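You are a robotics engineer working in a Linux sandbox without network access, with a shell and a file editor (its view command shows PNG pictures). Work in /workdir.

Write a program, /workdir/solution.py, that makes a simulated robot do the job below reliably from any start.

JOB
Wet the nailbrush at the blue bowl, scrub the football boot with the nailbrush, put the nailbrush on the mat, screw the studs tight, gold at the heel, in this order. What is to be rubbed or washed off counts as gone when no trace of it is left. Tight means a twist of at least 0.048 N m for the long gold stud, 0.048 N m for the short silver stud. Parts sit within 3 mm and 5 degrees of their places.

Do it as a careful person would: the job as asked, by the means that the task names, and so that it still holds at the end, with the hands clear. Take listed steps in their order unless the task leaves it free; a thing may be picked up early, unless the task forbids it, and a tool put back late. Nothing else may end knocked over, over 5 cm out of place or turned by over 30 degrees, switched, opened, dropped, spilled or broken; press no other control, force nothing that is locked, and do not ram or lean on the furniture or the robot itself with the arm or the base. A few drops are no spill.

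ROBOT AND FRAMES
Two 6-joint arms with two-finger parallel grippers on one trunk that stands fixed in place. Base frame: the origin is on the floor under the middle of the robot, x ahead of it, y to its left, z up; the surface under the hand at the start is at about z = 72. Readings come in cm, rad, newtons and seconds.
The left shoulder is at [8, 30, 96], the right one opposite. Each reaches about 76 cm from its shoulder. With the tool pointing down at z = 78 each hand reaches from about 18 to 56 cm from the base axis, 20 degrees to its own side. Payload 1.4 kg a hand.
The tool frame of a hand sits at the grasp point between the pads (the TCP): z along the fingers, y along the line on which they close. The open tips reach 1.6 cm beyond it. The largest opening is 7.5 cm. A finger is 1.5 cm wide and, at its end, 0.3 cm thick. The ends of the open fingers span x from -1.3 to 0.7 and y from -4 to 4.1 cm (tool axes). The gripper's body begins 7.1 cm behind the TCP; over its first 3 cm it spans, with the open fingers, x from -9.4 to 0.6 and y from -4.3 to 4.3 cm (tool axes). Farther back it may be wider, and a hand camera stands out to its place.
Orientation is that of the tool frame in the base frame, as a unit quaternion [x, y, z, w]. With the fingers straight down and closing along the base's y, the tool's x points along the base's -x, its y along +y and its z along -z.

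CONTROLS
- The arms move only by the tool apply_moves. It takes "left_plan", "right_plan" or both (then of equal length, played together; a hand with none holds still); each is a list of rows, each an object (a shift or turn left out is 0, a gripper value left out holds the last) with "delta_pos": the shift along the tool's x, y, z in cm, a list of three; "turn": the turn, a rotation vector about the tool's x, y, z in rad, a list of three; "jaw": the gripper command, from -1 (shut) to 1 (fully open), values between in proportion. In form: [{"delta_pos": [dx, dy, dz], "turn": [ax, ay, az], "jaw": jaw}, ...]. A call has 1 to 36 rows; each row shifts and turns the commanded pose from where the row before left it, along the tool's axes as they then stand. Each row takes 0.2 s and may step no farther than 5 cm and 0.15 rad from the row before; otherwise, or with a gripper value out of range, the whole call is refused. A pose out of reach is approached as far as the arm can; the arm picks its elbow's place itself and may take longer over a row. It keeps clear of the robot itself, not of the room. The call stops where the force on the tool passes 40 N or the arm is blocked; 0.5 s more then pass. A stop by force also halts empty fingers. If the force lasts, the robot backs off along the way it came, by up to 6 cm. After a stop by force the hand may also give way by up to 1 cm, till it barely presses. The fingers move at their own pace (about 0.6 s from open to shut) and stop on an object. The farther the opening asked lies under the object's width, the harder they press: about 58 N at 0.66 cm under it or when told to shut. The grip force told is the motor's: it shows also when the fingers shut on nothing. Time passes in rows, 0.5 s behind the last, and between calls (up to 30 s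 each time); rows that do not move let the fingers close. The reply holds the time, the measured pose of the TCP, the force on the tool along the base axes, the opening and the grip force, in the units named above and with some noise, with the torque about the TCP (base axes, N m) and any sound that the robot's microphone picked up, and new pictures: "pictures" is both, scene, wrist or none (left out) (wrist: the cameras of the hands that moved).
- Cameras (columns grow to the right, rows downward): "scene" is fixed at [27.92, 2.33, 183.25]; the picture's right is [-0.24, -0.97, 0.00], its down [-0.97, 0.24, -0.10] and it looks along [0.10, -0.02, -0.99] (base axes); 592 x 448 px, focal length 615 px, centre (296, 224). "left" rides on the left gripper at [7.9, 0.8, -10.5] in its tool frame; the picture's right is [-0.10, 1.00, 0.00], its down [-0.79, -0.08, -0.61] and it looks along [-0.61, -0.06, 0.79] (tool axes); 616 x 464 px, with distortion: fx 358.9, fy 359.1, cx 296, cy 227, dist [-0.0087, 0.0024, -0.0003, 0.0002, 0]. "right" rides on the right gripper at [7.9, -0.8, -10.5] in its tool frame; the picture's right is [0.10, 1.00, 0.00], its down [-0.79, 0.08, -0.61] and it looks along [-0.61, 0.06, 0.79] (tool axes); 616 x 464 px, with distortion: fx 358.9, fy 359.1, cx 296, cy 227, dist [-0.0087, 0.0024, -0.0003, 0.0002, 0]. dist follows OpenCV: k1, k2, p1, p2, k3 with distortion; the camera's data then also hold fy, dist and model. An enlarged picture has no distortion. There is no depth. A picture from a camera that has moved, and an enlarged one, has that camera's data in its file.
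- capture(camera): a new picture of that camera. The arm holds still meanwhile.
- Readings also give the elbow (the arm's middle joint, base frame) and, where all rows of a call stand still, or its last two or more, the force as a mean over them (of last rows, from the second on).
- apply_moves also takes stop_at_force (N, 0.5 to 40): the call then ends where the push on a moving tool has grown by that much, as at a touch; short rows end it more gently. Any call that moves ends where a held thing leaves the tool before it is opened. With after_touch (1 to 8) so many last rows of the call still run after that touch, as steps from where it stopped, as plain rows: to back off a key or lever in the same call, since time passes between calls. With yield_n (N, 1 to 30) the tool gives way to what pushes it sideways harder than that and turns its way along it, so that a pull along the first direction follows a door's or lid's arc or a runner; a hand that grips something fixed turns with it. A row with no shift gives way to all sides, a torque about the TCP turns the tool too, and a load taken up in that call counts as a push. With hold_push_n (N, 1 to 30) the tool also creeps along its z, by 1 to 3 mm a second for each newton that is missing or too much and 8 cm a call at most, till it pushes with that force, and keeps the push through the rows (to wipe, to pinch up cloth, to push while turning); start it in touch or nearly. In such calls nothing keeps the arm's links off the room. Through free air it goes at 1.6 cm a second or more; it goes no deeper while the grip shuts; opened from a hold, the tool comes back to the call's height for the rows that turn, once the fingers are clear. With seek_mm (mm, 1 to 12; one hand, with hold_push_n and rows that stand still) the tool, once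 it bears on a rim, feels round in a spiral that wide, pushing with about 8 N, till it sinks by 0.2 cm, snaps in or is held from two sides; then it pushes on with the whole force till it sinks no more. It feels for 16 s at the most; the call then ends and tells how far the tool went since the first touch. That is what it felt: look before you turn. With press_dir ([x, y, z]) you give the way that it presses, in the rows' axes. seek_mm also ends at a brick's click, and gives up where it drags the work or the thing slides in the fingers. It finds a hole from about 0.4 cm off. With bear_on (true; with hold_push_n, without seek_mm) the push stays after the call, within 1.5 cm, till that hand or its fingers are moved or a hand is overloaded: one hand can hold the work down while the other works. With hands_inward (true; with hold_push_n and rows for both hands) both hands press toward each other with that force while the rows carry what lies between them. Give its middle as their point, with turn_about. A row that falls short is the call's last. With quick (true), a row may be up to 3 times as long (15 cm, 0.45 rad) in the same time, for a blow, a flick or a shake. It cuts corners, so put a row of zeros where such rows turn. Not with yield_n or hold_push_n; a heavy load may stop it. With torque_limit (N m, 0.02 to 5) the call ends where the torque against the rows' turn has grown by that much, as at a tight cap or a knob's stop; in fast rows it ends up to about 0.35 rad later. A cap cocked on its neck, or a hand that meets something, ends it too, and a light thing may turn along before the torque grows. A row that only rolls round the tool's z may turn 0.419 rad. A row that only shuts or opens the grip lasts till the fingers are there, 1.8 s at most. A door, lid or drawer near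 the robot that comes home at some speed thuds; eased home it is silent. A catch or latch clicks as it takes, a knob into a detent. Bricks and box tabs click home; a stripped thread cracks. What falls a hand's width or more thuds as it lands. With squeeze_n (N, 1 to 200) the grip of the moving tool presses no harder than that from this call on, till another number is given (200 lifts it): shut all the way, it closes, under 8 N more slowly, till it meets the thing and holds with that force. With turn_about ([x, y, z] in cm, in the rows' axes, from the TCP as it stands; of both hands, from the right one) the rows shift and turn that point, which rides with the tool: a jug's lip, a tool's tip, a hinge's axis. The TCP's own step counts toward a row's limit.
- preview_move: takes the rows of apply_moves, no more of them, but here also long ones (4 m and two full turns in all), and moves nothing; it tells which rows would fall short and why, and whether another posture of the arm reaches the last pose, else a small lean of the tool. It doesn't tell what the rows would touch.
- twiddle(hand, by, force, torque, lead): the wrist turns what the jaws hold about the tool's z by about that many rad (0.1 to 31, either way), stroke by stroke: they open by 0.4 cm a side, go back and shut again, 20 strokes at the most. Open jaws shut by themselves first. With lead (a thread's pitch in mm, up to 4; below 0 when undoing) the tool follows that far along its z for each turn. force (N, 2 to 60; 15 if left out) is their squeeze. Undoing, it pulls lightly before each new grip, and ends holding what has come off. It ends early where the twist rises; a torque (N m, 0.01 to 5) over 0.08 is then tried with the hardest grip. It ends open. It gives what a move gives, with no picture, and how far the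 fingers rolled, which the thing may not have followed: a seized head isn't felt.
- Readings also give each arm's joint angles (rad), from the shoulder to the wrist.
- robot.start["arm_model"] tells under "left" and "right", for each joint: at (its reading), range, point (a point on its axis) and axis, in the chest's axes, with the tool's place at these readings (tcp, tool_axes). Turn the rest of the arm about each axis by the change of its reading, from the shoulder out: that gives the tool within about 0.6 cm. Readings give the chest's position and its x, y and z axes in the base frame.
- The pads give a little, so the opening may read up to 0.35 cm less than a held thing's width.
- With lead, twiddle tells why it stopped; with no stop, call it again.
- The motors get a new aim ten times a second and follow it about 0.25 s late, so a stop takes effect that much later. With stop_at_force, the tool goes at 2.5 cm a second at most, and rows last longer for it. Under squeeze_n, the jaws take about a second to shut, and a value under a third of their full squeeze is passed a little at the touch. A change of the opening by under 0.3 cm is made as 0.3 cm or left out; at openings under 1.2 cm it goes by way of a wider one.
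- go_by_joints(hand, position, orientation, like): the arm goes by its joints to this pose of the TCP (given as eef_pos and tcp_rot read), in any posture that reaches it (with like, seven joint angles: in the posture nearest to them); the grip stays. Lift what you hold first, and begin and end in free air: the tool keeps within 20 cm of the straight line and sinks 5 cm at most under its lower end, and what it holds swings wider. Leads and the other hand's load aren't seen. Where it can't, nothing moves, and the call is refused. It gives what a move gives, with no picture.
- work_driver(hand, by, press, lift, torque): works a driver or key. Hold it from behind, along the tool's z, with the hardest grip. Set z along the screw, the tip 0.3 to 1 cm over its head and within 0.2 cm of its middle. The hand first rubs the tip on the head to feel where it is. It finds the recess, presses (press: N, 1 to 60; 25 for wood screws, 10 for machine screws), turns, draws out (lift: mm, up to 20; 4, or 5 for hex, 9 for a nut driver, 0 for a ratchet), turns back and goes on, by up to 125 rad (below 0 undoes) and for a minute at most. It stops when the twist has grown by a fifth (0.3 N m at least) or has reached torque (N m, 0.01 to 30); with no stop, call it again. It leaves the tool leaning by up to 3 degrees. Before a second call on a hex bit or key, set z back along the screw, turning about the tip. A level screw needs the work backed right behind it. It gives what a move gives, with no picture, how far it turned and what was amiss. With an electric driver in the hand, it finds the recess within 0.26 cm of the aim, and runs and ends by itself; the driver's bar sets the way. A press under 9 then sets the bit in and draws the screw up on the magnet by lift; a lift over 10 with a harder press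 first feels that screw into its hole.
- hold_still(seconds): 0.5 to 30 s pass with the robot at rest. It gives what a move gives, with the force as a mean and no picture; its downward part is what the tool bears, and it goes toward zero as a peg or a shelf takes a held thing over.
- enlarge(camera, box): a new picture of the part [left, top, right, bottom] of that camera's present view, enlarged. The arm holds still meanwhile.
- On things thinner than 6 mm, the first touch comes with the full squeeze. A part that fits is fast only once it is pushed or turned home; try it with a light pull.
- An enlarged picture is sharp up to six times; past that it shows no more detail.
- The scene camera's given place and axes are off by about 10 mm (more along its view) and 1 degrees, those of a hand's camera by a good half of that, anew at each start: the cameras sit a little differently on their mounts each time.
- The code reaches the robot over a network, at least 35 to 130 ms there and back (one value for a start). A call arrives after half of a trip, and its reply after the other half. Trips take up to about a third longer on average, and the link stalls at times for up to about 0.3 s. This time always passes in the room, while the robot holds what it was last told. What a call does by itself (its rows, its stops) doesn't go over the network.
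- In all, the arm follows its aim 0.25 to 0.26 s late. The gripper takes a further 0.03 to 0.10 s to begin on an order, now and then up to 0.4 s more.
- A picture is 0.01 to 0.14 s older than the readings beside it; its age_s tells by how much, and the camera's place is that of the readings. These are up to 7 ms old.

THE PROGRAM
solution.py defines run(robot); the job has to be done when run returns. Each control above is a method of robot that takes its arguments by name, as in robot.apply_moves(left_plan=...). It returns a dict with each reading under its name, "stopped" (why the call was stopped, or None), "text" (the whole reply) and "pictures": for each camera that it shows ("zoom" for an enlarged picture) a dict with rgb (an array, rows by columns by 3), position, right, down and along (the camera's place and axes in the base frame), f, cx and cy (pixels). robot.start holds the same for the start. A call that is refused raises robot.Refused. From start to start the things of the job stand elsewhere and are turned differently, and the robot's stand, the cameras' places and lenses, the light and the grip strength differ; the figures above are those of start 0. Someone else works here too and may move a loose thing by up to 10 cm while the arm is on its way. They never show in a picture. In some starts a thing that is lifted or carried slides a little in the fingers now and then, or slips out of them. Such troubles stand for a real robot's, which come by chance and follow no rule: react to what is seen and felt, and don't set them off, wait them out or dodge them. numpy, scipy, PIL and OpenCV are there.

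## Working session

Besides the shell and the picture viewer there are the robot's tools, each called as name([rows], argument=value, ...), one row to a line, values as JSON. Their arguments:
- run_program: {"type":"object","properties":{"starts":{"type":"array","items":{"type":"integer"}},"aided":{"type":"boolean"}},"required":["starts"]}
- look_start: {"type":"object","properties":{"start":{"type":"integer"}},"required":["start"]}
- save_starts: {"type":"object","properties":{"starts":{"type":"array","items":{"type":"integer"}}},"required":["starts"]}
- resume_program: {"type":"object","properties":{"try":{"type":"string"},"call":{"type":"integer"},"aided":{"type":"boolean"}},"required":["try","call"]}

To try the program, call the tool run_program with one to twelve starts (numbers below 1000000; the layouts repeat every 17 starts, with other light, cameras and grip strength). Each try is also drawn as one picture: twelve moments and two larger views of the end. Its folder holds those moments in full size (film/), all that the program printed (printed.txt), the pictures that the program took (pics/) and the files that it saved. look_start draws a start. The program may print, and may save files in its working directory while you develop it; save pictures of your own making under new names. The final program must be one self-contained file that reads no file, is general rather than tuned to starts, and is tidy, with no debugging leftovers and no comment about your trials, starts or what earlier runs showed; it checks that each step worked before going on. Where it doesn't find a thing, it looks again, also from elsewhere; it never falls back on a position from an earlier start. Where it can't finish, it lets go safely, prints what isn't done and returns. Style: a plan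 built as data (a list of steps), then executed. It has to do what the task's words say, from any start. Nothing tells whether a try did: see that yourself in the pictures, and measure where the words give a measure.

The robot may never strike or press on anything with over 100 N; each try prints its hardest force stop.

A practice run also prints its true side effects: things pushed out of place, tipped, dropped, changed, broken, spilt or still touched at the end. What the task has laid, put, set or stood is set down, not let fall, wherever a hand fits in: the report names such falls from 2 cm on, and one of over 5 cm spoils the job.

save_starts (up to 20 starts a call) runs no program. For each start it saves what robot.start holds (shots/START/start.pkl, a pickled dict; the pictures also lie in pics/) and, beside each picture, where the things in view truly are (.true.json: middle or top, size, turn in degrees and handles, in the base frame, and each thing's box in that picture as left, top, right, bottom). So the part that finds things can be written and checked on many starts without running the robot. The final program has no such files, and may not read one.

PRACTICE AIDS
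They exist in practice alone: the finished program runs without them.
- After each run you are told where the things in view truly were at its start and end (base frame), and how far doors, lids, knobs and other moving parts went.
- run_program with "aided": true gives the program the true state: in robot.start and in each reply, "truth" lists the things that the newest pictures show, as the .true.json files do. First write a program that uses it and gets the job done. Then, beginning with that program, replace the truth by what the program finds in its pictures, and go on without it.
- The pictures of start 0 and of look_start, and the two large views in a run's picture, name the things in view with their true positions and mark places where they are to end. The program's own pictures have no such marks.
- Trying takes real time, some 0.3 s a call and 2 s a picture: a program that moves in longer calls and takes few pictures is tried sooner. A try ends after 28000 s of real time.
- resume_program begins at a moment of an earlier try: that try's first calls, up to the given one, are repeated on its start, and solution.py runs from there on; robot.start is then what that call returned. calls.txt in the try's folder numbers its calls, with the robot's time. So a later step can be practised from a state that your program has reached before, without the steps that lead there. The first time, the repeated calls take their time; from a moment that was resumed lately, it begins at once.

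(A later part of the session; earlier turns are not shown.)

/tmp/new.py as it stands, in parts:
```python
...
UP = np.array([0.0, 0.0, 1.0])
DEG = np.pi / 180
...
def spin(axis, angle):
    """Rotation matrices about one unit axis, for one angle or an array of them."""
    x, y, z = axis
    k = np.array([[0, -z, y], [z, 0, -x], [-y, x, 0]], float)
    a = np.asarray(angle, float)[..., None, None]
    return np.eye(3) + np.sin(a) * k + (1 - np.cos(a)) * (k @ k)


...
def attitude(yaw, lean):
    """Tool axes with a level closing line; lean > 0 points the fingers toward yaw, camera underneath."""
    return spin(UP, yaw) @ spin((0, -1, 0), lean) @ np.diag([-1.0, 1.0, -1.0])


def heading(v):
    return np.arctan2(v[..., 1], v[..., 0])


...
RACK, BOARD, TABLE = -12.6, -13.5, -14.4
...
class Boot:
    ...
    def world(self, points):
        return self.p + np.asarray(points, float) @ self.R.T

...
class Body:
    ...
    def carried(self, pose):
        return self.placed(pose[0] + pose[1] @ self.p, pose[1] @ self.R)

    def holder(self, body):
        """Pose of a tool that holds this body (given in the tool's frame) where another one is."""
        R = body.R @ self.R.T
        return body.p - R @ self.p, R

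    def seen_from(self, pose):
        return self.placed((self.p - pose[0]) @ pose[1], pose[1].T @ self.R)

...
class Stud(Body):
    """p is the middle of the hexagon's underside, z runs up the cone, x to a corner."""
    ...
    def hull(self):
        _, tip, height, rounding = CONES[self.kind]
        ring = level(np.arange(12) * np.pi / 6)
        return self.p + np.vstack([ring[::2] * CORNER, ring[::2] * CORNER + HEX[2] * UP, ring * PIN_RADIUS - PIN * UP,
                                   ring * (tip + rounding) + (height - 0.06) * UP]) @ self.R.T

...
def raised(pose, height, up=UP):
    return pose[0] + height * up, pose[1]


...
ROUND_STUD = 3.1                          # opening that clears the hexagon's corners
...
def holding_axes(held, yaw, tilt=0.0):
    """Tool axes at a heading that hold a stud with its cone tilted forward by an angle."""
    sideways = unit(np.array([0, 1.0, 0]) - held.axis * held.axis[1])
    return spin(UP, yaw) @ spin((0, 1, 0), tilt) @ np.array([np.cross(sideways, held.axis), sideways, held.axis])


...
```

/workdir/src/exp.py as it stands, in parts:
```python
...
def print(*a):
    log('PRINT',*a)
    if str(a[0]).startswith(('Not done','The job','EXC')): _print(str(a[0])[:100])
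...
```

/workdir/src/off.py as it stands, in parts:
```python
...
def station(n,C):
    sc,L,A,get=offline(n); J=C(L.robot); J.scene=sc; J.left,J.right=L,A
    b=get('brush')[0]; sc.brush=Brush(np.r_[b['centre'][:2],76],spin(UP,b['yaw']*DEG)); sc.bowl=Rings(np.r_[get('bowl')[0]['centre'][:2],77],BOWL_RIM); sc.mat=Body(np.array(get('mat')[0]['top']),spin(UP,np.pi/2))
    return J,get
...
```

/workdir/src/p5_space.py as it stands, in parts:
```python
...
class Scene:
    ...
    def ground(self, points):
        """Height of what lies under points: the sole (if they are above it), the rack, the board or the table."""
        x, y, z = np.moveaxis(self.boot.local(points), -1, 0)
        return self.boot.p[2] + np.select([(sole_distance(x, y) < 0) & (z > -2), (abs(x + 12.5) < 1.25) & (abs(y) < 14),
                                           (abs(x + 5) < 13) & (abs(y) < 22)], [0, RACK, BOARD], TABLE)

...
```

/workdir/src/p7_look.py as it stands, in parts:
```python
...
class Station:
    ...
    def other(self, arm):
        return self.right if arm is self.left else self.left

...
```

```bash
cd /workdir; cat src/p4_stud.py; cat src/p5_space.py; cat src/p9_plan.py
```

```text
# ---------------------------------------------------------------- a stud and its outline

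FLATS = 1.7                               # across the flats
CORNER = FLATS / np.sqrt(3)
HEX = np.array([0, 0.05, 0.8, 0.9])        # heights of the underside, the flats' two ends and the cone's foot
HEX_RADII = np.array([0.94, CORNER, CORNER, 0.88])
PIN, PIN_RADIUS = 0.5, 0.245
CONES = {"gold": np.array([0.8, 0.36, 1.9, 0.21]),      # foot radius, tip radius, height, rounding
         "silver": np.array([0.8, 0.4, 1.5, 0.19])}
WASHER = (0.29, 0.754)                     # radii of a socket's hole and rim
HEX_NORMALS = level((np.arange(6) + 0.5) * np.pi / 3)


class Body:
    """A rigid thing of known shape; `score` tells how well its edges were last seen."""

    CENTRE = np.zeros(3)

    def __init__(self, p, R):
        self.p, self.R, self.score = np.array(p, float), R, 0.0

    @property
    def axis(self):
        return self.R[:, 2]

    @property
    def middle(self):
        return self.p + self.R @ self.CENTRE

    @property
    def tilt(self):
        return np.arccos(np.clip(self.axis[2], -1, 1))

    def placed(self, p, R):
        twin = copy.copy(self)
        twin.p, twin.R = p, R
        return twin

    def carried(self, pose):
        return self.placed(pose[0] + pose[1] @ self.p, pose[1] @ self.R)

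    def holder(self, body):
        """Pose of a tool that holds this body (given in the tool's frame) where another one is."""
        R = body.R @ self.R.T
        return body.p - R @ self.p, R

    def seen_from(self, pose):
        return self.placed((self.p - pose[0]) @ pose[1], pose[1].T @ self.R)

    def alike(self, body, distance, angle):
        """Whether another body lies within a distance and an angle of this one."""
        return np.linalg.norm(body.middle - self.middle) < distance and np.linalg.norm(to_vector(body.R @ self.R.T)) < angle


class Rings(Body):
    """Circles round one axis."""

    def __init__(self, p, radii):
        super().__init__(p, np.eye(3))
        self.radii = radii

    def edges(self, eye):
        around = level(np.arange(48) * np.pi / 24) @ self.R.T
        along = np.cross(self.axis, around)
        length = np.linalg.norm(np.cross(along, unit(eye - self.p)), axis=1) * np.pi / 24
        return (np.vstack([self.p + around * r for r in self.radii]), np.vstack([along] * len(self.radii)),
                np.concatenate([length * r for r in self.radii]))


class Stud(Body):
    """p is the middle of the hexagon's underside, z runs up the cone, x to a corner."""

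    CENTRE = np.array([0, 0, 0.425])

    def __init__(self, kind, p, R):
        super().__init__(p, R)
        self.kind, self.sureness = kind, 0.0        # the score of the pictures that gave its distance

    @property
    def tip(self):
        return self.p - PIN * self.axis

    def solid(self):
        normals = np.vstack([HEX_NORMALS, UP, -UP]) @ self.R.T
        return normals, normals @ self.p + np.r_[[FLATS / 2] * 6, CONES[self.kind][2], 0] + 0.05

    def spheres(self):
        return np.c_[self.p + np.outer([-0.25, 0.4, CONES[self.kind][2] - 0.55], self.axis), [0.25, 1.0, 0.6]]

    def hull(self):
        _, tip, height, rounding = CONES[self.kind]
        ring = level(np.arange(12) * np.pi / 6)
        return self.p + np.vstack([ring[::2] * CORNER, ring[::2] * CORNER + HEX[2] * UP, ring * PIN_RADIUS - PIN * UP,
                                   ring * (tip + rounding) + (height - 0.06) * UP]) @ self.R.T

    def edges(self, eye, count=6):
        """Points, directions and lengths of the edges that show from a viewpoint."""
        foot, tip, height, rounding = CONES[self.kind]
        eye = (eye - self.p) @ self.R
        t = ((np.arange(count) + 0.5) / count)[:, None]
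        parts = []

        def segment(a, b, worth=1.0):
            parts.append((a + (0.08 + 0.84 * t) * (b - a), np.tile(unit(b - a), (count, 1)),
                          np.full(count, worth * np.linalg.norm(b - a) / count)))

        def arc(points, around, radius, keep, worth=1.0):
            parts.append((points[keep], np.cross(UP, around)[keep],
                          np.full(keep.sum(), worth * 2 * np.pi * radius / len(around))))

        corners = level(np.arange(7) * np.pi / 3)
        rings = [corners * radius + z * UP for radius, z in zip(HEX_RADII, HEX)]
        facing = [np.full(6, eye[2] < 0)]
        for low, high in zip(rings, rings[1:]):
            facing.append((np.cross(low[1:] - low[:-1], (high - low)[:-1]) * (eye - low[:-1])).sum(1) > 0)
        facing.append(np.full(6, eye[2] > HEX[3]))
        for i in range(6):
            if facing[2][i] or facing[2][i - 1]:
                segment(rings[1][i], rings[2][i])
            for k, ring in enumerate(rings):
                if facing[k][i] or facing[k + 1][i]:
                    segment(ring[i], ring[i + 1], 0.5 if facing[k][i] and facing[k + 1][i] and k != 2 else 1.0)

        slope = np.arctan2(foot - tip - rounding, height - rounding - HEX[3])
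        bend = tip * np.array([1, 0, 0]) + (height - rounding) * UP
        around = level((np.arange(5 * count) + 0.5) * 2 * np.pi / (5 * count))
        ray = unit(eye - HEX[3] * UP)
        away, side = np.hypot(*ray[:2]) + 1e-9, heading(ray)
        cosine = -np.tan(slope) * ray[2] / away
        for sign in (-1, 1):
            if abs(cosine) < 1:
                out = level(side + sign * np.arccos(cosine))
                segment(out * foot + HEX[3] * UP,
                        out * (tip + rounding * np.cos(slope)) + (bend[2] + rounding * np.sin(slope)) * UP)
            out = level(side + sign * np.pi / 2) * PIN_RADIUS
            segment(out, out - (PIN - 0.06) * UP)
        rise = np.arctan(-(around @ ray) / (ray[2] + 1e-9))[:, None]
        arc(around * (tip + rounding * np.cos(rise)) + UP * (bend[2] + rounding * np.sin(rise)),
            around, tip + rounding, rise[:, 0] > slope)
        arc(around * foot + HEX[3] * UP, around, foot, (around @ ray) * np.cos(slope) + ray[2] * np.sin(slope) > 0.1, 0.5)
        arc(around * (PIN_RADIUS - 0.03) - (PIN - 0.02) * UP, around, PIN_RADIUS, (around @ ray) * ray[2] > 0.05)

        points, along, length = (np.concatenate(x) for x in zip(*parts))
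        sides = around[::max(1, count // 3)] * np.cos(slope) + UP * np.sin(slope)
        body = (np.vstack([HEX_NORMALS, UP, -UP]), np.r_[[FLATS / 2] * 6, HEX[2], -HEX[1]] - 0.02)
        cone = (np.vstack([sides, UP, -UP]),
                np.r_[[foot * np.cos(slope) + HEX[3] * np.sin(slope)] * len(sides), height - 0.06, -HEX[2]] - 0.05)
        keep = ~hidden(points, eye, body) & ~hidden(points, eye, cone)
        length = length * np.linalg.norm(np.cross(along, ray), axis=1)
        return self.p + points[keep] @ self.R.T, along[keep] @ self.R.T, length[keep]


class Sketch:
    """A close picture prepared for finding edges near a point; further `solids` may hide parts of it."""

    def __init__(self, view, point, solids=()):
        self.view, self.solids = view, solids
        self.scale = view.scale(point)
        self.tone = np.log(view.rgb.astype(np.float32) + 14)
        self.blurred = {}

    def image(self, blur):
        if blur not in self.blurred:
            self.blurred[blur] = cv2.GaussianBlur(self.tone, (0, 0), max(0.7, blur * self.scale))
        return self.blurred[blur]

    def visible(self, points):
        return self.view.shows(points, self.solids)

    def offsets(self, points, along, reach):
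        """Across each edge: its direction, how far the nearest clear edge lies, and how clear that is."""
        across = unit(np.cross(points - self.view.p, along))
        s = np.linspace(-1.2, 1.2, 25) * reach
        strip = points[:, None, None] + s[:, None, None] * across[:, None, None] \
            + np.array([-0.05, 0, 0.05])[:, None] * along[:, None, None]
        at = self.view.pixels(strip).reshape(len(points), -1, 2).astype(np.float32)
        tone = cv2.remap(self.image(reach / 10), at[..., 0], at[..., 1], cv2.INTER_LINEAR, borderMode=cv2.BORDER_REPLICATE)
        tone = tone.reshape(len(points), 25, 3, 3)
        jump = np.linalg.norm((tone[:, 4:] - tone[:, :-4]).mean(2), axis=2)
        peak = (jump[:, 1:-1] >= jump[:, :-2]) & (jump[:, 1:-1] >= jump[:, 2:])
        clear = jump[:, 1:-1] / (jump[:, 1:-1] + 0.2) * peak
        i = (clear * np.exp(-0.8 * (s[3:-3] / reach) ** 2)).argmax(1)
        rows = np.arange(len(points))
        a, b, c = (jump[rows, i + k] for k in range(3))
        fine = np.clip(0.5 * (a - c) / np.minimum(a - 2 * b + c, -1e-6), -0.5, 0.5)
        return across, s[3:-3][i] + fine * (s[1] - s[0]), clear[rows, i]


def refine(guess, sketches, reaches=(0.25, 0.25, 0.15, 0.15, 0.08, 0.08, 0.05, 0.05), loose=(0.3, 0.3), fixed=(0, 0, 0)):
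    """Move a body's model onto the edges in the pictures, but not along the direction `fixed`.

    `loose` is the doubt (cm, rad) of the guess, in its own axes."""
    body = guess.placed(guess.p, guess.R)
    prior = block_diag(*[guess.R / np.square(doubt) @ guess.R.T for doubt in loose])
    prior[:3, :3] += 1e6 * np.outer(fixed, fixed)
    for reach in reaches:
        H = prior
        g = prior @ np.r_[guess.middle - body.middle, to_vector(guess.R @ body.R.T)]
        support = total = 0.0
        for sketch in sketches:
            points, along, length = body.edges(sketch.view.p)
            keep = sketch.visible(points)
            if keep.sum() > 5:
                across, offset, clear = sketch.offsets(points[keep], along[keep], reach)
                fit = length[keep] * clear / (1 + (offset / (0.35 * reach)) ** 2)
                J = np.hstack([across, np.cross(points[keep] - body.middle, across)])
                weight = fit * 60 / reach ** 2
                H, g = H + (J.T * weight) @ J, g + (J.T * weight) @ offset
                support, total = support + fit.sum(), total + length[keep].sum()
        step = np.linalg.solve(H, g)
        middle, body.R = body.middle + step[:3], from_vector(step[3:]) @ body.R
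        body.p = middle - body.R @ body.CENTRE
    body.score = support / (total + 2.0)
    return body


def search(guess, sketches, shifts=(0,), tilts=(0,), loose=(0.5, 0.2), reach=0.12, fixed=(0, 0, 0)):
    """The best of many fits, begun at shifts (cm) across the view and at tilts (rad) toward the camera."""
    across = sketches[0].view.R
    starts = []
    for right, down, tilt in itertools.product(shifts[::2], shifts, tilts):
        R = spin(across[:, 0], tilt) @ guess.R
        starts.append(guess.placed(guess.middle + across @ [right, down, 0] - R @ guess.CENTRE, R))
    rough = sorted((refine(s, sketches, (reach, reach, 0.06), loose, fixed) for s in starts), key=lambda s: -s.score)
    return max((refine(s, sketches, (0.06, 0.05, 0.05, 0.04, 0.04), loose, fixed) for s in rough[:3]), key=lambda s: s.score)


def resting_poses(kind):
    """The ways in which a stud can lie on level ground, at every heading."""
    on_cone = 109 if kind == "gold" else 120
    for tilt, roll, span in ((0, 0, 60), (180, 0, 60), (35, 0, 360), (42, 30, 360), (90, 30, 360),
                             (on_cone, 30, 360), (on_cone + 7, 0, 360)):
        for yaw in np.arange(0, span, 15):
            stud = Stud(kind, np.zeros(3), spin(UP, yaw * DEG) @ spin((0, 1, 0), tilt * DEG) @ spin(UP, roll * DEG))
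            stud.p = -stud.middle * [1, 1, 0] - stud.hull()[:, 2].min() * UP
            yield stud


def recognise(sketch, guesses, span=0.9, keep=8):
    """The guesses that fit a picture best, each slid across the view by up to `span` cm."""
    view, grid = sketch.view, 16.0
    shrink = grid / sketch.scale
    tone = cv2.resize(sketch.image(0.025), None, fx=shrink * 2, fy=shrink * 2, interpolation=cv2.INTER_AREA)
    gx, gy = cv2.Sobel(tone, -1, 1, 0) / 4, cv2.Sobel(tone, -1, 0, 1) / 4
    maps, reach = [], int(span * grid)
    for angle in np.arange(12) * np.pi / 12:
        across = np.linalg.norm(gy * np.cos(angle) - gx * np.sin(angle), axis=2)
        along = np.linalg.norm(gx * np.cos(angle) + gy * np.sin(angle), axis=2)
        clear = np.clip(across - 1.5 * along, 0, None)
        clear = cv2.dilate(cv2.blur(clear / (clear + 0.15), (3, 3)), np.ones((3, 3)))
        maps.append(np.pad(cv2.resize(clear, None, fx=0.5, fy=0.5, interpolation=cv2.INTER_AREA), reach))
    windows = np.lib.stride_tricks.sliding_window_view(np.array(maps), (2 * reach + 1,) * 2, (1, 2))
    found = []
    for stud in guesses:
        points, along, length = stud.edges(view.p, 4)
        at = view.pixels(points)
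        bins = np.round(heading(view.pixels(points + 0.05 * along) - at) * 12 / np.pi).astype(int) % 12
        u, v = np.clip(np.round((at + 0.5) * shrink - 0.5).astype(int), 0, np.array(windows.shape[2:0:-1]) - 1).T
        length = length * sketch.visible(points)
        score = np.tensordot(length, windows[bins, v, u], 1) / (length.sum() + 4)
        row, column = np.unravel_index(score.argmax(), score.shape)
        moved = stud.placed(stud.p + view.R[:, :2] @ [column - reach, row - reach] / grid, stud.R)
        moved.score = score.max()
        found.append(moved)
    return sorted(found, key=lambda s: -s.score)[:keep]


# ---------------------------------------------------------------- keeping clear of things

TRUNK = (-10, -41, 79), (14, 41, 86)      # the robot's own top plate
BOARD_AREA = (-18, -22, TABLE), (8, 22, BOARD)            # this and the next two in the boot's frame
STUD_AREA = (-24, -21, TABLE), (0, 23, BOARD + 2.5)       # in front of the boot
TABLE_AREA = (-23, -42, -99), (15, 22, 99)                # what is carried should stay above this
WRIST_PLAY = 1.2                          # how far the wrist may swing out while the fingers are lined up
FINGER_Z = np.array([-5.1, -3.4, -2.3, -1.2, -0.3, 0.4, 1.0, 1.45])
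FINGER_BACK = np.array([-8.6, -5.6, -4.1, -2.7, -2.0, -1.55, -1.1, -0.8])
FINGER_FRONT = np.linspace(0.7, 0.4, 8)
FINGER_THICK = np.array([3.2, 2.3, 1.6, 1.0, 0.75, 0.55, 0.35, 0.2])


def hand_spheres(opening, camera_y):
    """Spheres (x, y, z, radius) that cover a hand in its tool frame, padded more the farther from the tips."""
    spheres = [(x, side * (opening / 2 + 0.08 + y), z, 0.12)
               for z, back, front, thick in zip(FINGER_Z, FINGER_BACK, FINGER_FRONT, FINGER_THICK)
               for x in np.linspace(back, front, 3 if z > -1 else 5) for y in (0, thick) for side in (-1, 1)]
    spheres += [(x, y, z, 0.8) for x in np.linspace(-8.6, -0.2, 4) for y in np.linspace(-3.5, 3.5, 4) for z in (-6.5, -9.3)]
    spheres += [(x, camera_y, -11.5, 0.7) for x in (0.5, 2.5, 4.5, 6.5)]
    spheres += [(8.7, camera_y, -11.5, 1.3), (-4.35, 0, -11, 3.1), (-4.35, 0, -14, 3.1)]
    spheres = np.array(spheres)
    spheres[:, 3] += np.minimum(0.45, 0.045 * np.linalg.norm(spheres[:, :3] - [0, 0, 1.5], axis=1))
    return spheres


def box_distance(points, low, high):
    d = np.maximum(np.asarray(low) - points, points - np.asarray(high))
    return np.linalg.norm(np.maximum(d, 0), axis=-1) + np.minimum(d.max(-1), 0)
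< truncated lines 299-323 >
...(8, 22, BOARD - 0.3))
        boot = block(pose, (-4.8, -13.6, -9), (4.8, 13.6, -0.4))
        return [rack, board, boot] + [stud.solid() for stud in self.studs if stud is not skip]

    def screens(self):
        """What may hide the brush from a camera: the boot and the bowl's wall."""
        wall = [block((self.bowl.p, R), (6.2, -1.8, -BOWL_HEIGHT), (6.85, 1.8, 0)) for R in spin(UP, np.arange(12) * 30 * DEG)]
        return self.solids()[2:] + wall

    def distance(self, points, skip=()):
        if self.boot is None:
            return np.minimum(points[..., 2] - TABLE_HEIGHT - 16, 62 - points[..., 0])
        local = self.boot.local(points)
        gaps = [local[..., 2] - TABLE, box_distance(local, *BOARD_AREA),
                box_distance(local, (-13.75, -14, TABLE), (-11.25, 14, RACK)),
                box_distance(local, (20, -99, TABLE), (99, 99, 14)),
                box_distance(np.stack([sole_distance(local[..., 0], local[..., 1]), local[..., 2]], -1), (-99, -99), (0, 0)),
                box_distance(local, (-4, -11, TABLE), (4, 11, BOARD - 0.3)) - 1.5]
        if not self.searched:
            gaps.append(box_distance(local, *STUD_AREA))
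        for stud in self.studs:
            if stud not in skip:
                x, y, z = np.moveaxis((points - stud.p) @ stud.R, -1, 0)
                height = CONES[stud.kind][2]
                gaps.append(box_distance(np.stack([np.hypot(x, y) - np.interp(z, [0.8, height], [1.0, 0.6]), z], -1),
                                         (-9, -0.2), (0, height)))
        if self.bowl and self.bowl not in skip:
            x, y, z = np.moveaxis(points - self.bowl.p, -1, 0)
            gaps.append(box_distance(np.stack([np.hypot(x, y), z], -1), (6.25, -9), (6.95, 0)))
        if self.brush and self.brush not in skip:
            gaps.append(box_distance((points - self.brush.p) @ self.brush.R, -BRUSH * [0.5, 0.5, 1], BRUSH * [0.5, 0.5, 0]))
        return np.min(gaps, 0)

    def clearance(self, arm, q, opening=None, load=None, skip=(), solids=()):
        """Smallest gap between the things and an arm with a load (a body in the tool frame), per posture."""
        spheres = hand_spheres(arm.opening if opening is None else opening, arm.mount[0][1])
        spheres = np.vstack([spheres, load.spheres()]) if load else spheres
        p, R, joints, axes = arm.chain.forward(np.nan_to_num(q) + arm.error[:6])
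        hand = p[:, None] + spheres[:, :3] @ np.swapaxes(R, 1, 2)
        motor = joints[:, 4] + 2.5 * axes[:, 4] * np.sign(((joints[:, 4] - joints[:, 5]) * axes[:, 4]).sum(1, keepdims=True))
        links = np.stack([motor, joints[:, 4], joints[:, 3], (2 * joints[:, 3] + joints[:, 2]) / 3], 1)
        points, radii = np.concatenate([hand, links], 1), np.r_[spheres[:, 3], 5.0, 5.5, 5.0, 4.0]
        gaps = self.distance(points + arm.error[6:9], skip) - radii - WRIST_PLAY * (radii > 4.5)
        if solids:
            gaps = np.minimum(gaps, solid_distance(points + arm.error[6:9], solids) - radii)
        points, radii = points[:, radii > 0.7], radii[radii > 0.7]
        upper = joints[:, 2:3] - joints[:, 1:2]
        part = ((points - joints[:, 1:2]) * upper).sum(-1, keepdims=True) / (upper ** 2).sum(-1, keepdims=True)
        part = np.clip(part, -0.3, 0.7)
        own = np.minimum(box_distance(points, *TRUNK) - np.maximum(radii + 1.0, 5.4),
                         np.linalg.norm(points - joints[:, 1:2] - part * upper, axis=-1) - 6.5 - radii)
        return np.minimum(gaps.min(1), own.min(1))

    def overhang(self, arm, q):
        """How far beyond the table a loaded hand is."""
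        return box_distance(self.boot.local(arm.pose_at(q)[0]), *TABLE_AREA).clip(0) if arm.held else np.zeros(len(q))

    def room(self, arm, poses, opening=None, skip=()):
        """Ease of poses: the gap (cm) to the things, or 20 times the joints' margin (rad) if that is less."""
        q = arm.joints(*stack(poses))
        room = 20 * (arm.chain.margin(q) - 0.02)
        reached = room > 0
        if reached.any():
            room[reached] = np.minimum(room[reached], self.clearance(arm, q[reached], opening, skip=skip))
        return np.where(reached, room, -9.0)

    def get_free(self, arm):
        """After a stop: move a little the way that gains most room, and get in step with the robot again."""
        p, R = arm.pose()
        inward = unit((arm.base - p) * [1, 1, 0])
        ways = [between((p, R), (p + 3 * unit(way), R), 1.1)
                for way in (UP, UP + 0.5 * inward, UP - 0.5 * inward, UP - R[:, 2], -R[:, 2], UP + 2 * inward, inward)]
        q = arm.joints(*stack(sum(ways, [])))
        room = np.minimum(self.clearance(arm, q, None, arm.held), 0.5)
        room = np.where(arm.chain.margin(q) > -0.02, room, -9).reshape(len(ways), -1)
        if room.min(1).max() > -9:
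            arm.follow(ways[(room.min(1) + room[:, -1] - 0.03 * np.arange(len(ways))).argmax()])
        arm.resync()

    def travel(self, arm, pose, skip=()):
        """Take an arm through free air to a pose."""
        goal = arm.joints(*pose)
        if not arm.chain.margin(goal) > -0.02:
            raise Trouble(f"the {arm.side} arm cannot reach there")
        for _ in range(2):
            aims = arm.aims(Route(self, arm, goal, skip).plan())
            arm.send(aims + aims[-1:] * 2)
            if np.linalg.norm(arm.pose()[0] - pose[0]) < 1.5:
                return
            arm.resync()
        arm.astray = True
        raise Trouble(f"the {arm.side} arm did not get there")

    def lookouts(self, arm, points, distances, steep=0.5):
        """Postures in free air for looking down at points; the camera's places; which points each one shows."""
        target, (place, axes) = points.mean(0), arm.camera()
        for rolls in ((0,), (0, -0.7, 0.7, -1.4, 1.4)):
            grid = np.array(list(itertools.product(np.arange(-1.2, 1.21, 0.2), np.arange(-0.3, 1.0, 0.15), distances, rolls,
                                                   (-0.5, 0, 0.5) if arm.held else (0,), np.arange(-0.45, 0.2, 0.12), [1])))
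            R = attitude(heading(target - arm.base) + grid[:, 0], grid[:, 1])
            ray = (R @ axes @ unit(grid[:, 4:])[..., None])[..., 0]
            R = from_vector(ray * grid[:, 3:4]) @ R
            eyes = target - grid[:, 2:3] * ray
            q = arm.joints(eyes - R @ place, R)
            good = arm.chain.margin(q) > 0.06
            good[good] = (self.clearance(arm, q[good], load=arm.held) > 3.5) & (self.overhang(arm, q[good]) == 0)
            if arm.held or (-ray[good, 2] > steep + 0.05).sum() > 30:
                break
        if not good.any():
            raise Trouble(f"the {arm.side} hand has no place to look from")
        good &= -ray[:, 2] > min(steep, -ray[good, 2].min() - 0.25)
        return q[good], eyes[good], arm.in_view((points - eyes[good, None]) @ R[good] + place)


class Route:
    """A way through free air from where an arm is to a goal posture."""

    WEIGHTS = np.array([2, 2, 1.5, 1, 1, 0.7])

    def __init__(self, scene, arm, goal, skip):
        self.scene, self.arm, self.skip, self.ends = scene, arm, skip, np.array([arm.q, goal])
        other = scene.arms[arm is scene.arms[0]]
        self.solids = other.solids() + ([other.load().solid()] if other.held else [])
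        self.places = arm.pose_at(self.ends)[0]
        self.tight = np.minimum(self.gaps(self.ends), 1.5) - 0.25
        self.wanted = 2.0                   # the gap (cm) to be kept from 10 cm beyond the ends on

    def gaps(self, q):
        return self.scene.clearance(self.arm, q, None, self.arm.held, self.skip, self.solids)

    def free(self, q):
        away = np.linalg.norm(self.arm.pose_at(q)[0][:, None] - self.places, axis=2)
        return self.gaps(q) > np.minimum((self.tight + 0.1 * self.wanted * away).min(1), self.wanted)

    def steps(self, a, b, fine=1.0):
        (p0, p1), (R0, R1) = self.arm.pose_at(np.array([a, b]))
        size = max(np.linalg.norm(p1 - p0) / 3.5, np.linalg.norm(to_vector(R0.T @ R1)) / 0.125, abs(b - a).max() / 0.14)
        n = max(1, int(np.ceil(size * fine)))
        return a + (b - a) * np.arange(1, n + 1)[:, None] / n

    def likely_stops(self):
        """Postures above and behind the ends, and high over the table."""
        arm, stops = self.arm, []
        for p, R in zip(*arm.pose_at(np.vstack([self.ends, self.ends.mean(0)]))):
            inward = unit((arm.base - p) * [1, 1, 0])
            for shift in (4 * UP, 9 * UP, 17 * UP, -5 * R[:, 2], -12 * R[:, 2], 10 * UP + 6 * inward, 20 * UP + 8 * inward):
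                stops.append(arm.joints(p + shift, R))
            for radius, height in ((36, 98), (48, 98), (42, 110)):
                stops.append(arm.joints(arm.base * [1, 1, 0] - radius * inward + height * UP, attitude(heading(-inward), 0.6)))
        stops = np.array(stops)
        return list(stops[(arm.chain.margin(stops) > 0.03) & self.free(np.nan_to_num(stops))])

    def random_stops(self):
        """Postures that join the ends, found by growing a tree of free moves from each of them."""
        chance, trees = np.random.default_rng(0), [[[end]] for end in self.ends]

        def grow(tree, target):
            branch = min(tree, key=lambda branch: np.linalg.norm((branch[-1] - target) * self.WEIGHTS))
            path = self.steps(branch[-1], target, 2.5)
            count = np.r_[self.free(path), False].argmin()
            if count < len(path):
                count = count * 3 // 4
            if count:
                tree.append(branch + [path[count - 1]])
            return count / len(path)

        for _ in range(900):
            trees.reverse()
            branch = trees[0][chance.integers(len(trees[0]))]
            target = branch[-1] + chance.uniform(0.1, 0.7) * chance.normal(size=6) / self.WEIGHTS
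            if self.arm.chain.margin(target) > 0.02 and grow(trees[0], target) and grow(trees[1], trees[0][-1][-1]) == 1:
                return trees[0][-1][1:] + trees[1][-1][1:]
        return []

    def shortest(self, stops):
        """The postures along the shortest free way by some stops, or None."""
        nodes = np.vstack([self.ends, *stops])
        cost = np.linalg.norm((nodes[:, None] - nodes) * self.WEIGHTS, axis=2) + 0.1
        cost[:, 2:] += 0.2 * self.scene.overhang(self.arm, nodes)[2:]
        queue, done = [(0.0, 0.0, (0,))], set()
        while queue:
            _, spent, chain = heapq.heappop(queue)
            last = chain[-1]
            if last in done or (len(chain) > 1 and not self.free(self.steps(nodes[chain[-2]], nodes[last], 2.5)).all()):
                continue
            if last == 1:
                return np.vstack([self.steps(nodes[i], nodes[j]) for i, j in zip(chain, chain[1:])])
            done.add(last)
            for i in set(range(len(nodes))) - done:
                heapq.heappush(queue, (spent + cost[last, i] + cost[i, 1] * (i != 1), spent + cost[last, i], chain + (i,)))

    def plan(self):
        path = self.shortest(self.likely_stops()) if self.tight[1] > -0.9 else None
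        for wanted in (1.8, 0.9) if self.tight[1] > -0.9 else ():
            if path is None:
                self.wanted = wanted
                stops = self.random_stops()
                self.wanted -= 0.15
                self.tight -= 0.03
                path = self.shortest(stops + self.likely_stops())
        if path is None:
            self.arm.astray = self.tight[0] < 1
            raise Trouble(f"there is no free way for the {self.arm.side} arm")
        return path


# ---------------------------------------------------------------- the plan

SOCKET_ORDER = {4: "far toe", 5: "near toe", 2: "far middle", 3: "near middle", 0: "far heel", 1: "near heel"}
Step = collections.namedtuple("Step", "goal action arguments tries vital", defaults=((), 6, True))


class Worker(Fitter):
    """Carries out a plan, and leaves everything safe whatever comes of it."""

    def recover(self):
        for arm in (self.left, self.right):
            if arm.astray:
                self.scene.get_free(arm)
            self.lost_brush(arm)

    def attempt(self, step):
        """Whether a step came off within its tries."""
        for _ in range(step.tries):
            try:
                self.recover()
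                step.action(*step.arguments)
                return True
            except Exception as trouble:
                print(f"{step.goal}: {trouble}")
        return False

    def let_go(self, arm):
        """Set down what a hand holds, in a good place or else on what lies under it."""
        if isinstance(arm.held, Stud):
            self.attempt(Step("put the stud down", lambda: arm.held and self.lay_stud(self.best_lay(0)), tries=2))
        elif arm.held:
            self.attempt(Step("put the brush down", self.stow_brush, tries=2))
        if arm.held:
            spheres = arm.load().spheres()
            height = (spheres[:, 2] - spheres[:, 3] - self.scene.ground(spheres[:, :3])).min()
            self.attempt(Step("lower the hand", lambda: arm.line(raised(arm.pose(), -height), 1.0, stop_at_force=15), tries=1))
            arm.held = None
            arm.set_opening(min(arm.opening + 1.5, FULL_OPENING), rest=4)
            arm.back_off()

    def withdraw(self):
        for arm in (self.left, self.right):
            self.let_go(arm)
        for arm in (self.left, self.right):
            self.park(arm)

    def carry_out(self, plan):
        undone = {step.goal: None for step in plan}
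        for step in plan:
            if self.attempt(step):
                undone.pop(step.goal, None)
            elif step.vital:
                break
        self.attempt(Step("clear the hands", self.withdraw, tries=3))
        print("Not done: " + "; ".join(undone) if undone else "The job is done.")


def make_plan(worker):
    studs = [Step(f"screw a {KINDS[socket]} stud tight in the {place} socket", worker.screw_in, (socket,), vital=False)
             for socket, place in SOCKET_ORDER.items()]
    return [Step("find the boot, the bowl, the brush and the mat", worker.find_things, tries=3),
            Step("calibrate the left hand", worker.calibrate, (worker.left, 5), 3),
            Step("calibrate the right hand", worker.calibrate, (worker.right, 4), 3),
            Step("make sure of the mat's place", worker.locate, (worker.right, "mat"), 3),
            Step("wet the brush at the bowl", worker.wet_brush, tries=10),
            Step("scrub the boot", worker.scrub, tries=10),
            Step("put the brush on the mat", worker.stow_brush, tries=10),
            Step("calibrate the left hand for the studs", worker.calibrate, (worker.left, 7), 3),
            *studs,
            *studs,         # one that failed may come off once the others are out of its way
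            Step("free the hands", worker.withdraw, tries=3),
            Step("leave the brush on the mat", worker.check_brush, tries=3)]


def run(robot):
    worker = Worker(robot)
    worker.carry_out(make_plan(worker))
```

View /workdir/v/a.png

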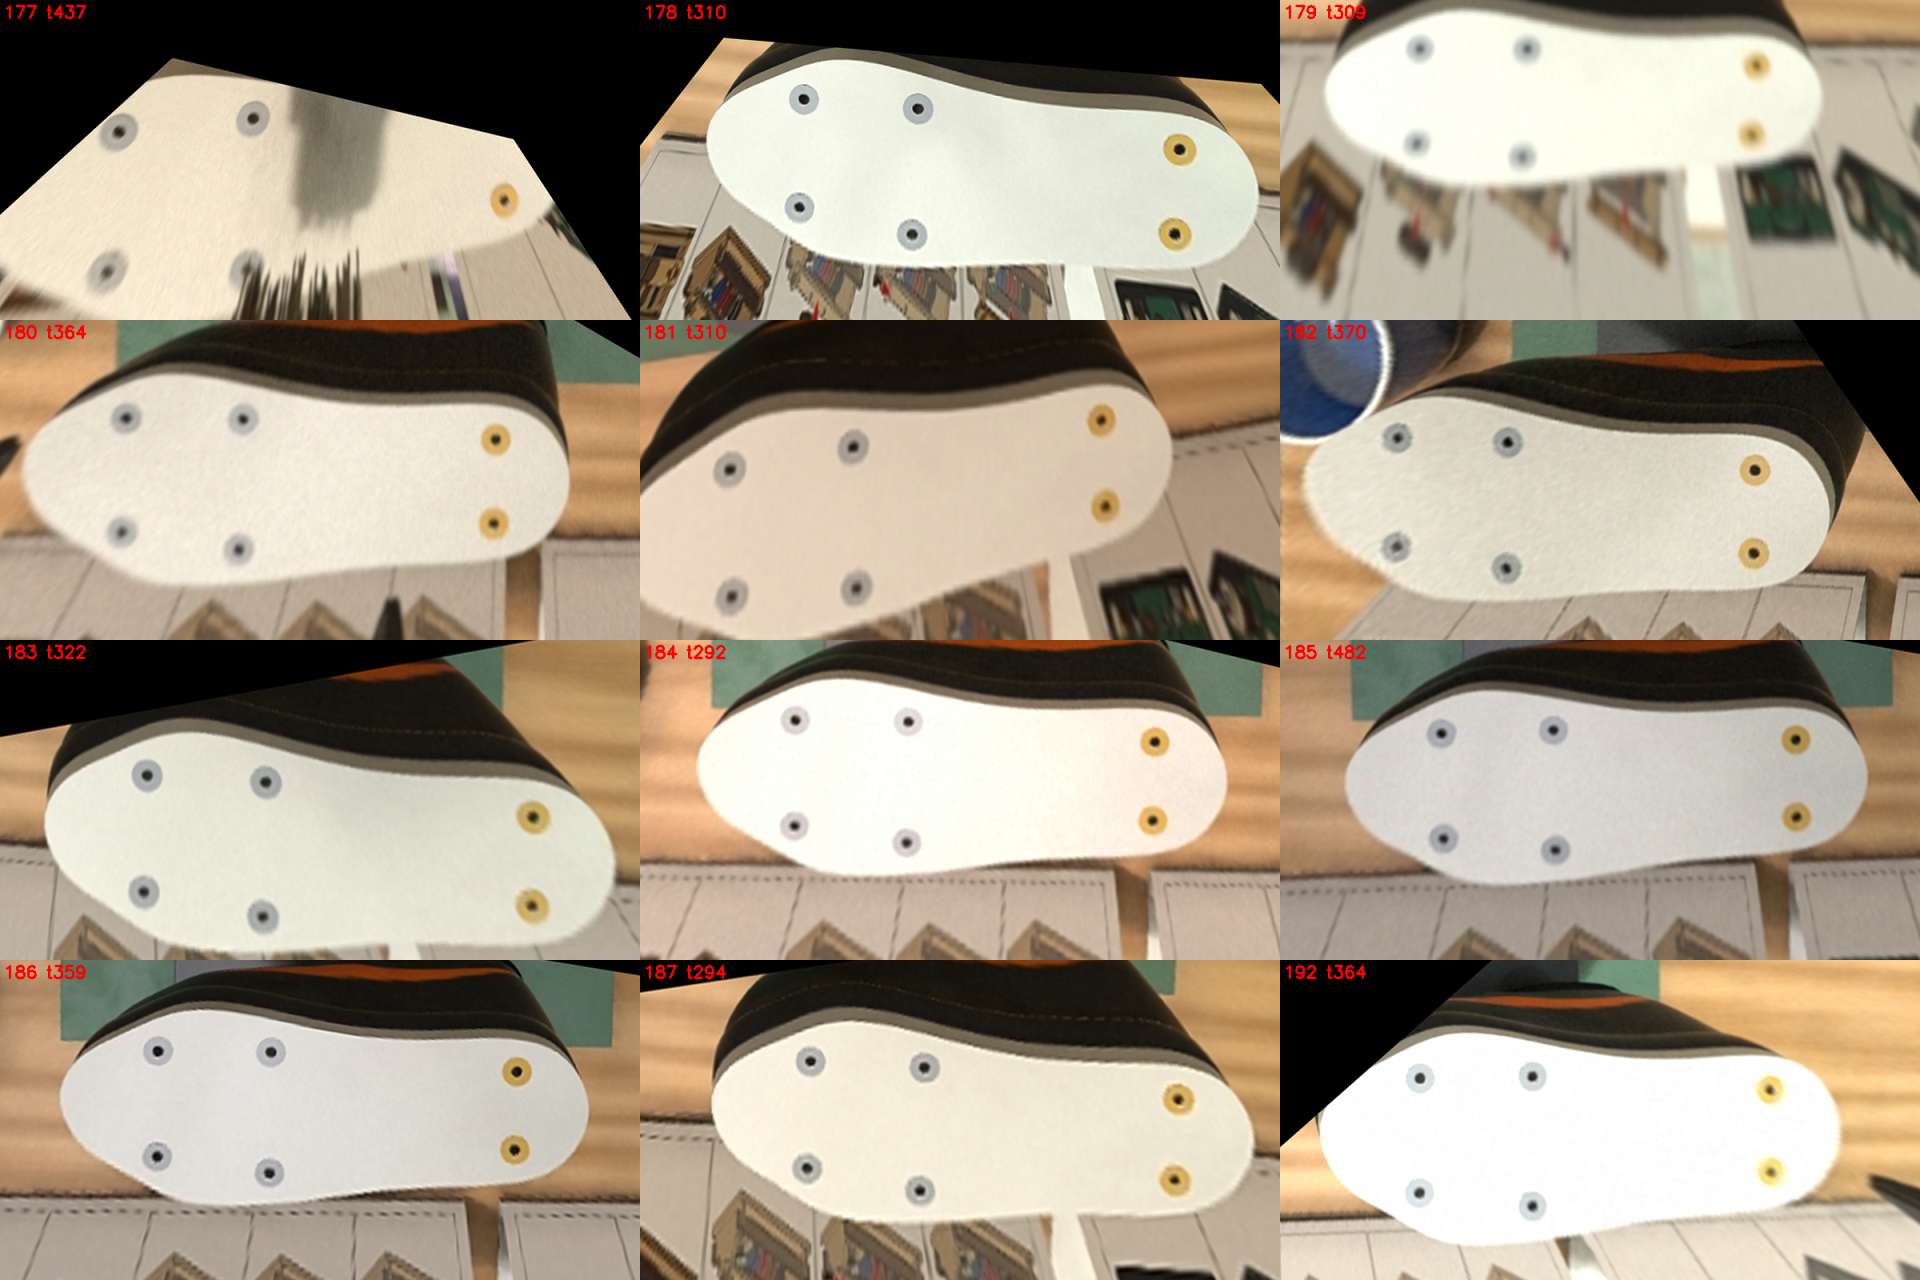

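```bash
cd /tmp; cat > /tmp/c182.py <<'EOF'
exec(open('/workdir/src/off.py').read())
import builtins; print=builtins.print
np.set_printoptions(precision=2,suppress=True,linewidth=160)
J,get=station(12,Worker); L=J.left; sc=J.scene
sc.searched=True
sc.studs=[Stud('silver',sc.boot.sockets[i]+0.07*UP,np.eye(3)) for i in (4,5,2)]+[Stud('gold',np.array(t['centre'])-0.4*UP,np.eye(3)) for t in get('gold')]
def table(held):
    arm,scene=L,sc
    out=[]
    for tilt in (0,40,-40,90,-90,120,-120,150,-150,180):
        R=holding_axes(held,0,tilt*DEG); studs=[]
        for turn in np.arange(-90,91,30)*DEG:
            for place in scene.boot.world(list(itertools.product((-21.5, -16, -8.5), range(-18, 19, 6), [BOARD]))):
                stud = held.carried((np.zeros(3), spin(UP, heading(place - arm.base) + turn) @ R))
                stud.p = stud.p + (place - stud.middle) * [1, 1, 0] + (scene.ground(place) - stud.hull()[:, 2].min()) * UP
                if all(np.linalg.norm(other.p - stud.p) > 4.5 for other in scene.studs): studs.append(stud)
        room = np.min([scene.room(arm, [raised(held.holder(stud), up) for stud in studs], ROUND_STUD) for up in (0, 2.6)], 0)
        out.append('%d: %.2f(%d)'%(tilt,room.max(),(room>0.05).sum()))
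    print('  '.join(out))
for lean in (-35,-20,-10,-5,0,5,10,20,30,40,50):
    for mid in ((0.1,0,1.35),(-0.5,0,1.35),(-1.6,-0.4,1.55)):
        pose=(np.zeros(3),attitude(0,lean*DEG))
        s=Stud('silver',np.zeros(3),spin((0,1,0),np.pi)); s.p=s.p-s.middle+pose[1]@np.array(mid)
        print(lean,mid,end=' '); table(s.seen_from(pose))
EOF
python3 /tmp/c182.py
```

```text
-35 (0.1, 0, 1.35) 0: -9.00(0)  40: -9.00(0)  -40: -9.00(0)  90: 0.46(31)  -90: -9.00(0)  120: 0.62(103)  -120: -9.00(0)  150: 0.79(71)  -150: -4.85(0)  180: 0.21(16)
-35 (-0.5, 0, 1.35) 0: -9.00(0)  40: -9.00(0)  -40: -9.00(0)  90: -0.03(0)  -90: -9.00(0)  120: 0.36(96)  -120: -9.00(0)  150: 0.84(77)  -150: -4.28(0)  180: 0.55(27)
-35 (-1.6, -0.4, 1.55) 0: -9.00(0)  40: -9.00(0)  -40: -9.00(0)  90: -0.82(0)  -90: -9.00(0)  120: 0.08(85)  -120: -9.00(0)  150: 1.13(83)  -150: -3.18(0)  180: 1.35(33)
-20 (0.1, 0, 1.35) 0: -9.00(0)  40: -9.00(0)  -40: -9.00(0)  90: -3.55(0)  -90: -9.00(0)  120: 0.57(84)  -120: -9.00(0)  150: 0.82(100)  -150: -1.01(0)  180: 0.40(39)
-20 (-0.5, 0, 1.35) 0: -9.00(0)  40: -9.00(0)  -40: -9.00(0)  90: -4.11(0)  -90: -9.00(0)  120: 0.18(77)  -120: -9.00(0)  150: 0.72(97)  -150: -0.55(0)  180: 0.61(48)
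-20 (-1.6, -0.4, 1.55) 0: -9.00(0)  40: -9.00(0)  -40: -9.00(0)  90: -5.08(0)  -90: -9.00(0)  120: -0.37(0)  -120: -9.00(0)  150: 0.72(95)  -150: 0.42(3)  180: 1.17(53)
-10 (0.1, 0, 1.35) 0: -9.00(0)  40: -9.00(0)  -40: -9.00(0)  90: -6.10(0)  -90: -9.00(0)  120: 0.54(63)  -120: -7.34(0)  150: 0.77(102)  -150: 0.31(4)  180: 0.55(57)
-10 (-0.5, 0, 1.35) 0: -9.00(0)  40: -9.00(0)  -40: -9.00(0)  90: -6.69(0)  -90: -9.00(0)  120: 0.08(53)  -120: -6.76(0)  150: 0.57(102)  -150: 0.70(16)  180: 0.66(64)
-10 (-1.6, -0.4, 1.55) 0: -9.00(0)  40: -9.00(0)  -40: -9.00(0)  90: -7.74(0)  -90: -9.00(0)  120: -0.63(0)  -120: -5.62(0)  150: 0.38(90)  -150: 1.56(26)  180: 1.04(74)
-5 (0.1, 0, 1.35) 0: -9.00(0)  40: -9.00(0)  -40: -9.00(0)  90: -9.00(0)  -90: -9.00(0)  120: 0.52(31)  -120: -4.99(0)  150: 0.75(103)  -150: 0.37(16)  180: 0.63(71)
-5 (-0.5, 0, 1.35) 0: -9.00(0)  40: -9.00(0)  -40: -9.00(0)  90: -9.00(0)  -90: -9.00(0)  120: 0.03(0)  -120: -4.42(0)  150: 0.50(98)  -150: 0.71(29)  180: 0.68(74)
-5 (-1.6, -0.4, 1.55) 0: -9.00(0)  40: -9.00(0)  -40: -9.00(0)  90: -9.00(0)  -90: -9.00(0)  120: -0.76(0)  -120: -3.31(0)  150: 0.22(85)  -150: 1.51(33)  180: 0.97(81)
0 (0.1, 0, 1.35) 0: -9.00(0)  40: -9.00(0)  -40: -9.00(0)  90: -9.00(0)  -90: -9.00(0)  120: -0.83(0)  -120: -2.94(0)  150: 0.74(99)  -150: 0.43(28)  180: 0.71(78)
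0 (-0.5, 0, 1.35) 0: -9.00(0)  40: -9.00(0)  -40: -9.00(0)  90: -9.00(0)  -90: -9.00(0)  120: -1.35(0)  -120: -2.42(0)  150: 0.44(91)  -150: 0.73(35)  180: 0.71(84)
0 (-1.6, -0.4, 1.55) 0: -9.00(0)  40: -9.00(0)  -40: -9.00(0)  90: -9.00(0)  -90: -9.00(0)  120: -2.20(0)  -120: -1.37(0)  150: 0.06(80)  -150: 1.45(40)  180: 0.91(87)
5 (0.1, 0, 1.35) 0: -9.00(0)  40: -9.00(0)  -40: -9.00(0)  90: -9.00(0)  -90: -9.00(0)  120: -2.17(0)  -120: -2.06(0)  150: 0.72(89)  -150: 0.49(34)  180: 0.69(92)
5 (-0.5, 0, 1.35) 0: -9.00(0)  40: -9.00(0)  -40: -9.00(0)  90: -9.00(0)  -90: -9.00(0)  120: -2.72(0)  -120: -1.56(0)  150: 0.37(83)  -150: 0.75(39)  180: 0.63(98)
5 (-1.6, -0.4, 1.55) 0: -9.00(0)  40: -9.00(0)  -40: -9.00(0)  90: -9.00(0)  -90: -9.00(0)  120: -3.63(0)  -120: -0.55(0)  150: -0.09(0)  -150: 1.39(44)  180: 0.74(94)
10 (0.1, 0, 1.35) 0: -9.00(0)  40: -9.00(0)  -40: -9.00(0)  90: -9.00(0)  -90: -9.00(0)  120: -3.49(0)  -120: -1.15(0)  150: 0.70(84)  -150: 0.56(42)  180: 0.66(100)
10 (-0.5, 0, 1.35) 0: -9.00(0)  40: -9.00(0)  -40: -9.00(0)  90: -9.00(0)  -90: -9.00(0)  120: -4.06(0)  -120: -0.69(0)  150: 0.32(79)  -150: 0.77(48)  180: 0.56(97)
10 (-1.6, -0.4, 1.55) 0: -9.00(0)  40: -9.00(0)  -40: -9.00(0)  90: -9.00(0)  -90: -9.00(0)  120: -5.02(0)  -120: 0.28(4)  150: -0.24(0)  -150: 1.33(53)  180: 0.56(94)
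20 (0.1, 0, 1.35) 0: -9.00(0)  40: -9.00(0)  -40: -9.00(0)  90: -9.00(0)  -90: -7.39(0)  120: -6.05(0)  -120: 0.18(4)  150: 0.68(64)  -150: 0.71(60)  180: 0.62(102)
20 (-0.5, 0, 1.35) 0: -9.00(0)  40: -9.00(0)  -40: -9.00(0)  90: -9.00(0)  -90: -6.81(0)  120: -6.64(0)  -120: 0.56(13)  150: 0.22(53)  -150: 0.81(66)  180: 0.41(98)
20 (-1.6, -0.4, 1.55) 0: -9.00(0)  40: -9.00(0)  -40: -9.00(0)  90: -9.00(0)  -90: -5.67(0)  120: -7.69(0)  -120: 1.42(27)  150: -0.49(0)  -150: 1.20(74)  180: 0.22(90)
30 (0.1, 0, 1.35) 0: -9.00(0)  40: -9.00(0)  -40: -9.00(0)  90: -9.00(0)  -90: -2.99(0)  120: -9.00(0)  -120: 0.29(27)  150: -0.69(0)  -150: 0.86(87)  180: 0.58(97)
30 (-0.5, 0, 1.35) 0: -9.00(0)  40: -9.00(0)  -40: -9.00(0)  90: -9.00(0)  -90: -2.48(0)  120: -9.00(0)  -120: 0.59(35)  150: -1.21(0)  -150: 0.86(87)  180: 0.28(91)
30 (-1.6, -0.4, 1.55) 0: -9.00(0)  40: -9.00(0)  -40: -9.00(0)  90: -9.00(0)  -90: -1.42(0)  120: -9.00(0)  -120: 1.32(38)  150: -2.07(0)  -150: 1.06(96)  180: -0.10(0)
40 (0.1, 0, 1.35) 0: -9.00(0)  40: -9.00(0)  -40: -9.00(0)  90: -9.00(0)  -90: -1.20(0)  120: -9.00(0)  -120: 0.43(40)  150: -3.36(0)  -150: 0.82(100)  180: 0.54(84)
40 (-0.5, 0, 1.35) 0: -9.00(0)  40: -9.00(0)  -40: -9.00(0)  90: -9.00(0)  -90: -0.74(0)  120: -9.00(0)  -120: 0.63(48)  150: -3.92(0)  -150: 0.72(97)  180: 0.16(77)
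40 (-1.6, -0.4, 1.55) 0: -9.00(0)  40: -9.00(0)  -40: -9.00(0)  90: -9.00(0)  -90: 0.23(4)  120: -9.00(0)  -120: 1.20(53)  150: -4.89(0)  -150: 0.72(95)  180: -0.40(0)
50 (0.1, 0, 1.35) 0: -9.00(0)  40: -9.00(0)  -40: -9.00(0)  90: -9.00(0)  -90: 0.12(4)  120: -9.00(0)  -120: 0.57(59)  150: -5.91(0)  -150: 0.77(102)  180: 0.52(61)
50 (-0.5, 0, 1.35) 0: -9.00(0)  40: -9.00(0)  -40: -9.00(0)  90: -9.00(0)  -90: 0.50(13)  120: -9.00(0)  -120: 0.68(64)  150: -6.50(0)  -150: 0.57(102)  180: 0.06(53)
50 (-1.6, -0.4, 1.55) 0: -9.00(0)  40: -9.00(0)  -40: -9.00(0)  90: -9.00(0)  -90: 1.37(27)  120: -9.00(0)  -120: 1.07(74)  150: -7.55(0)  -150: 0.38(90)  180: -0.65(0)
```

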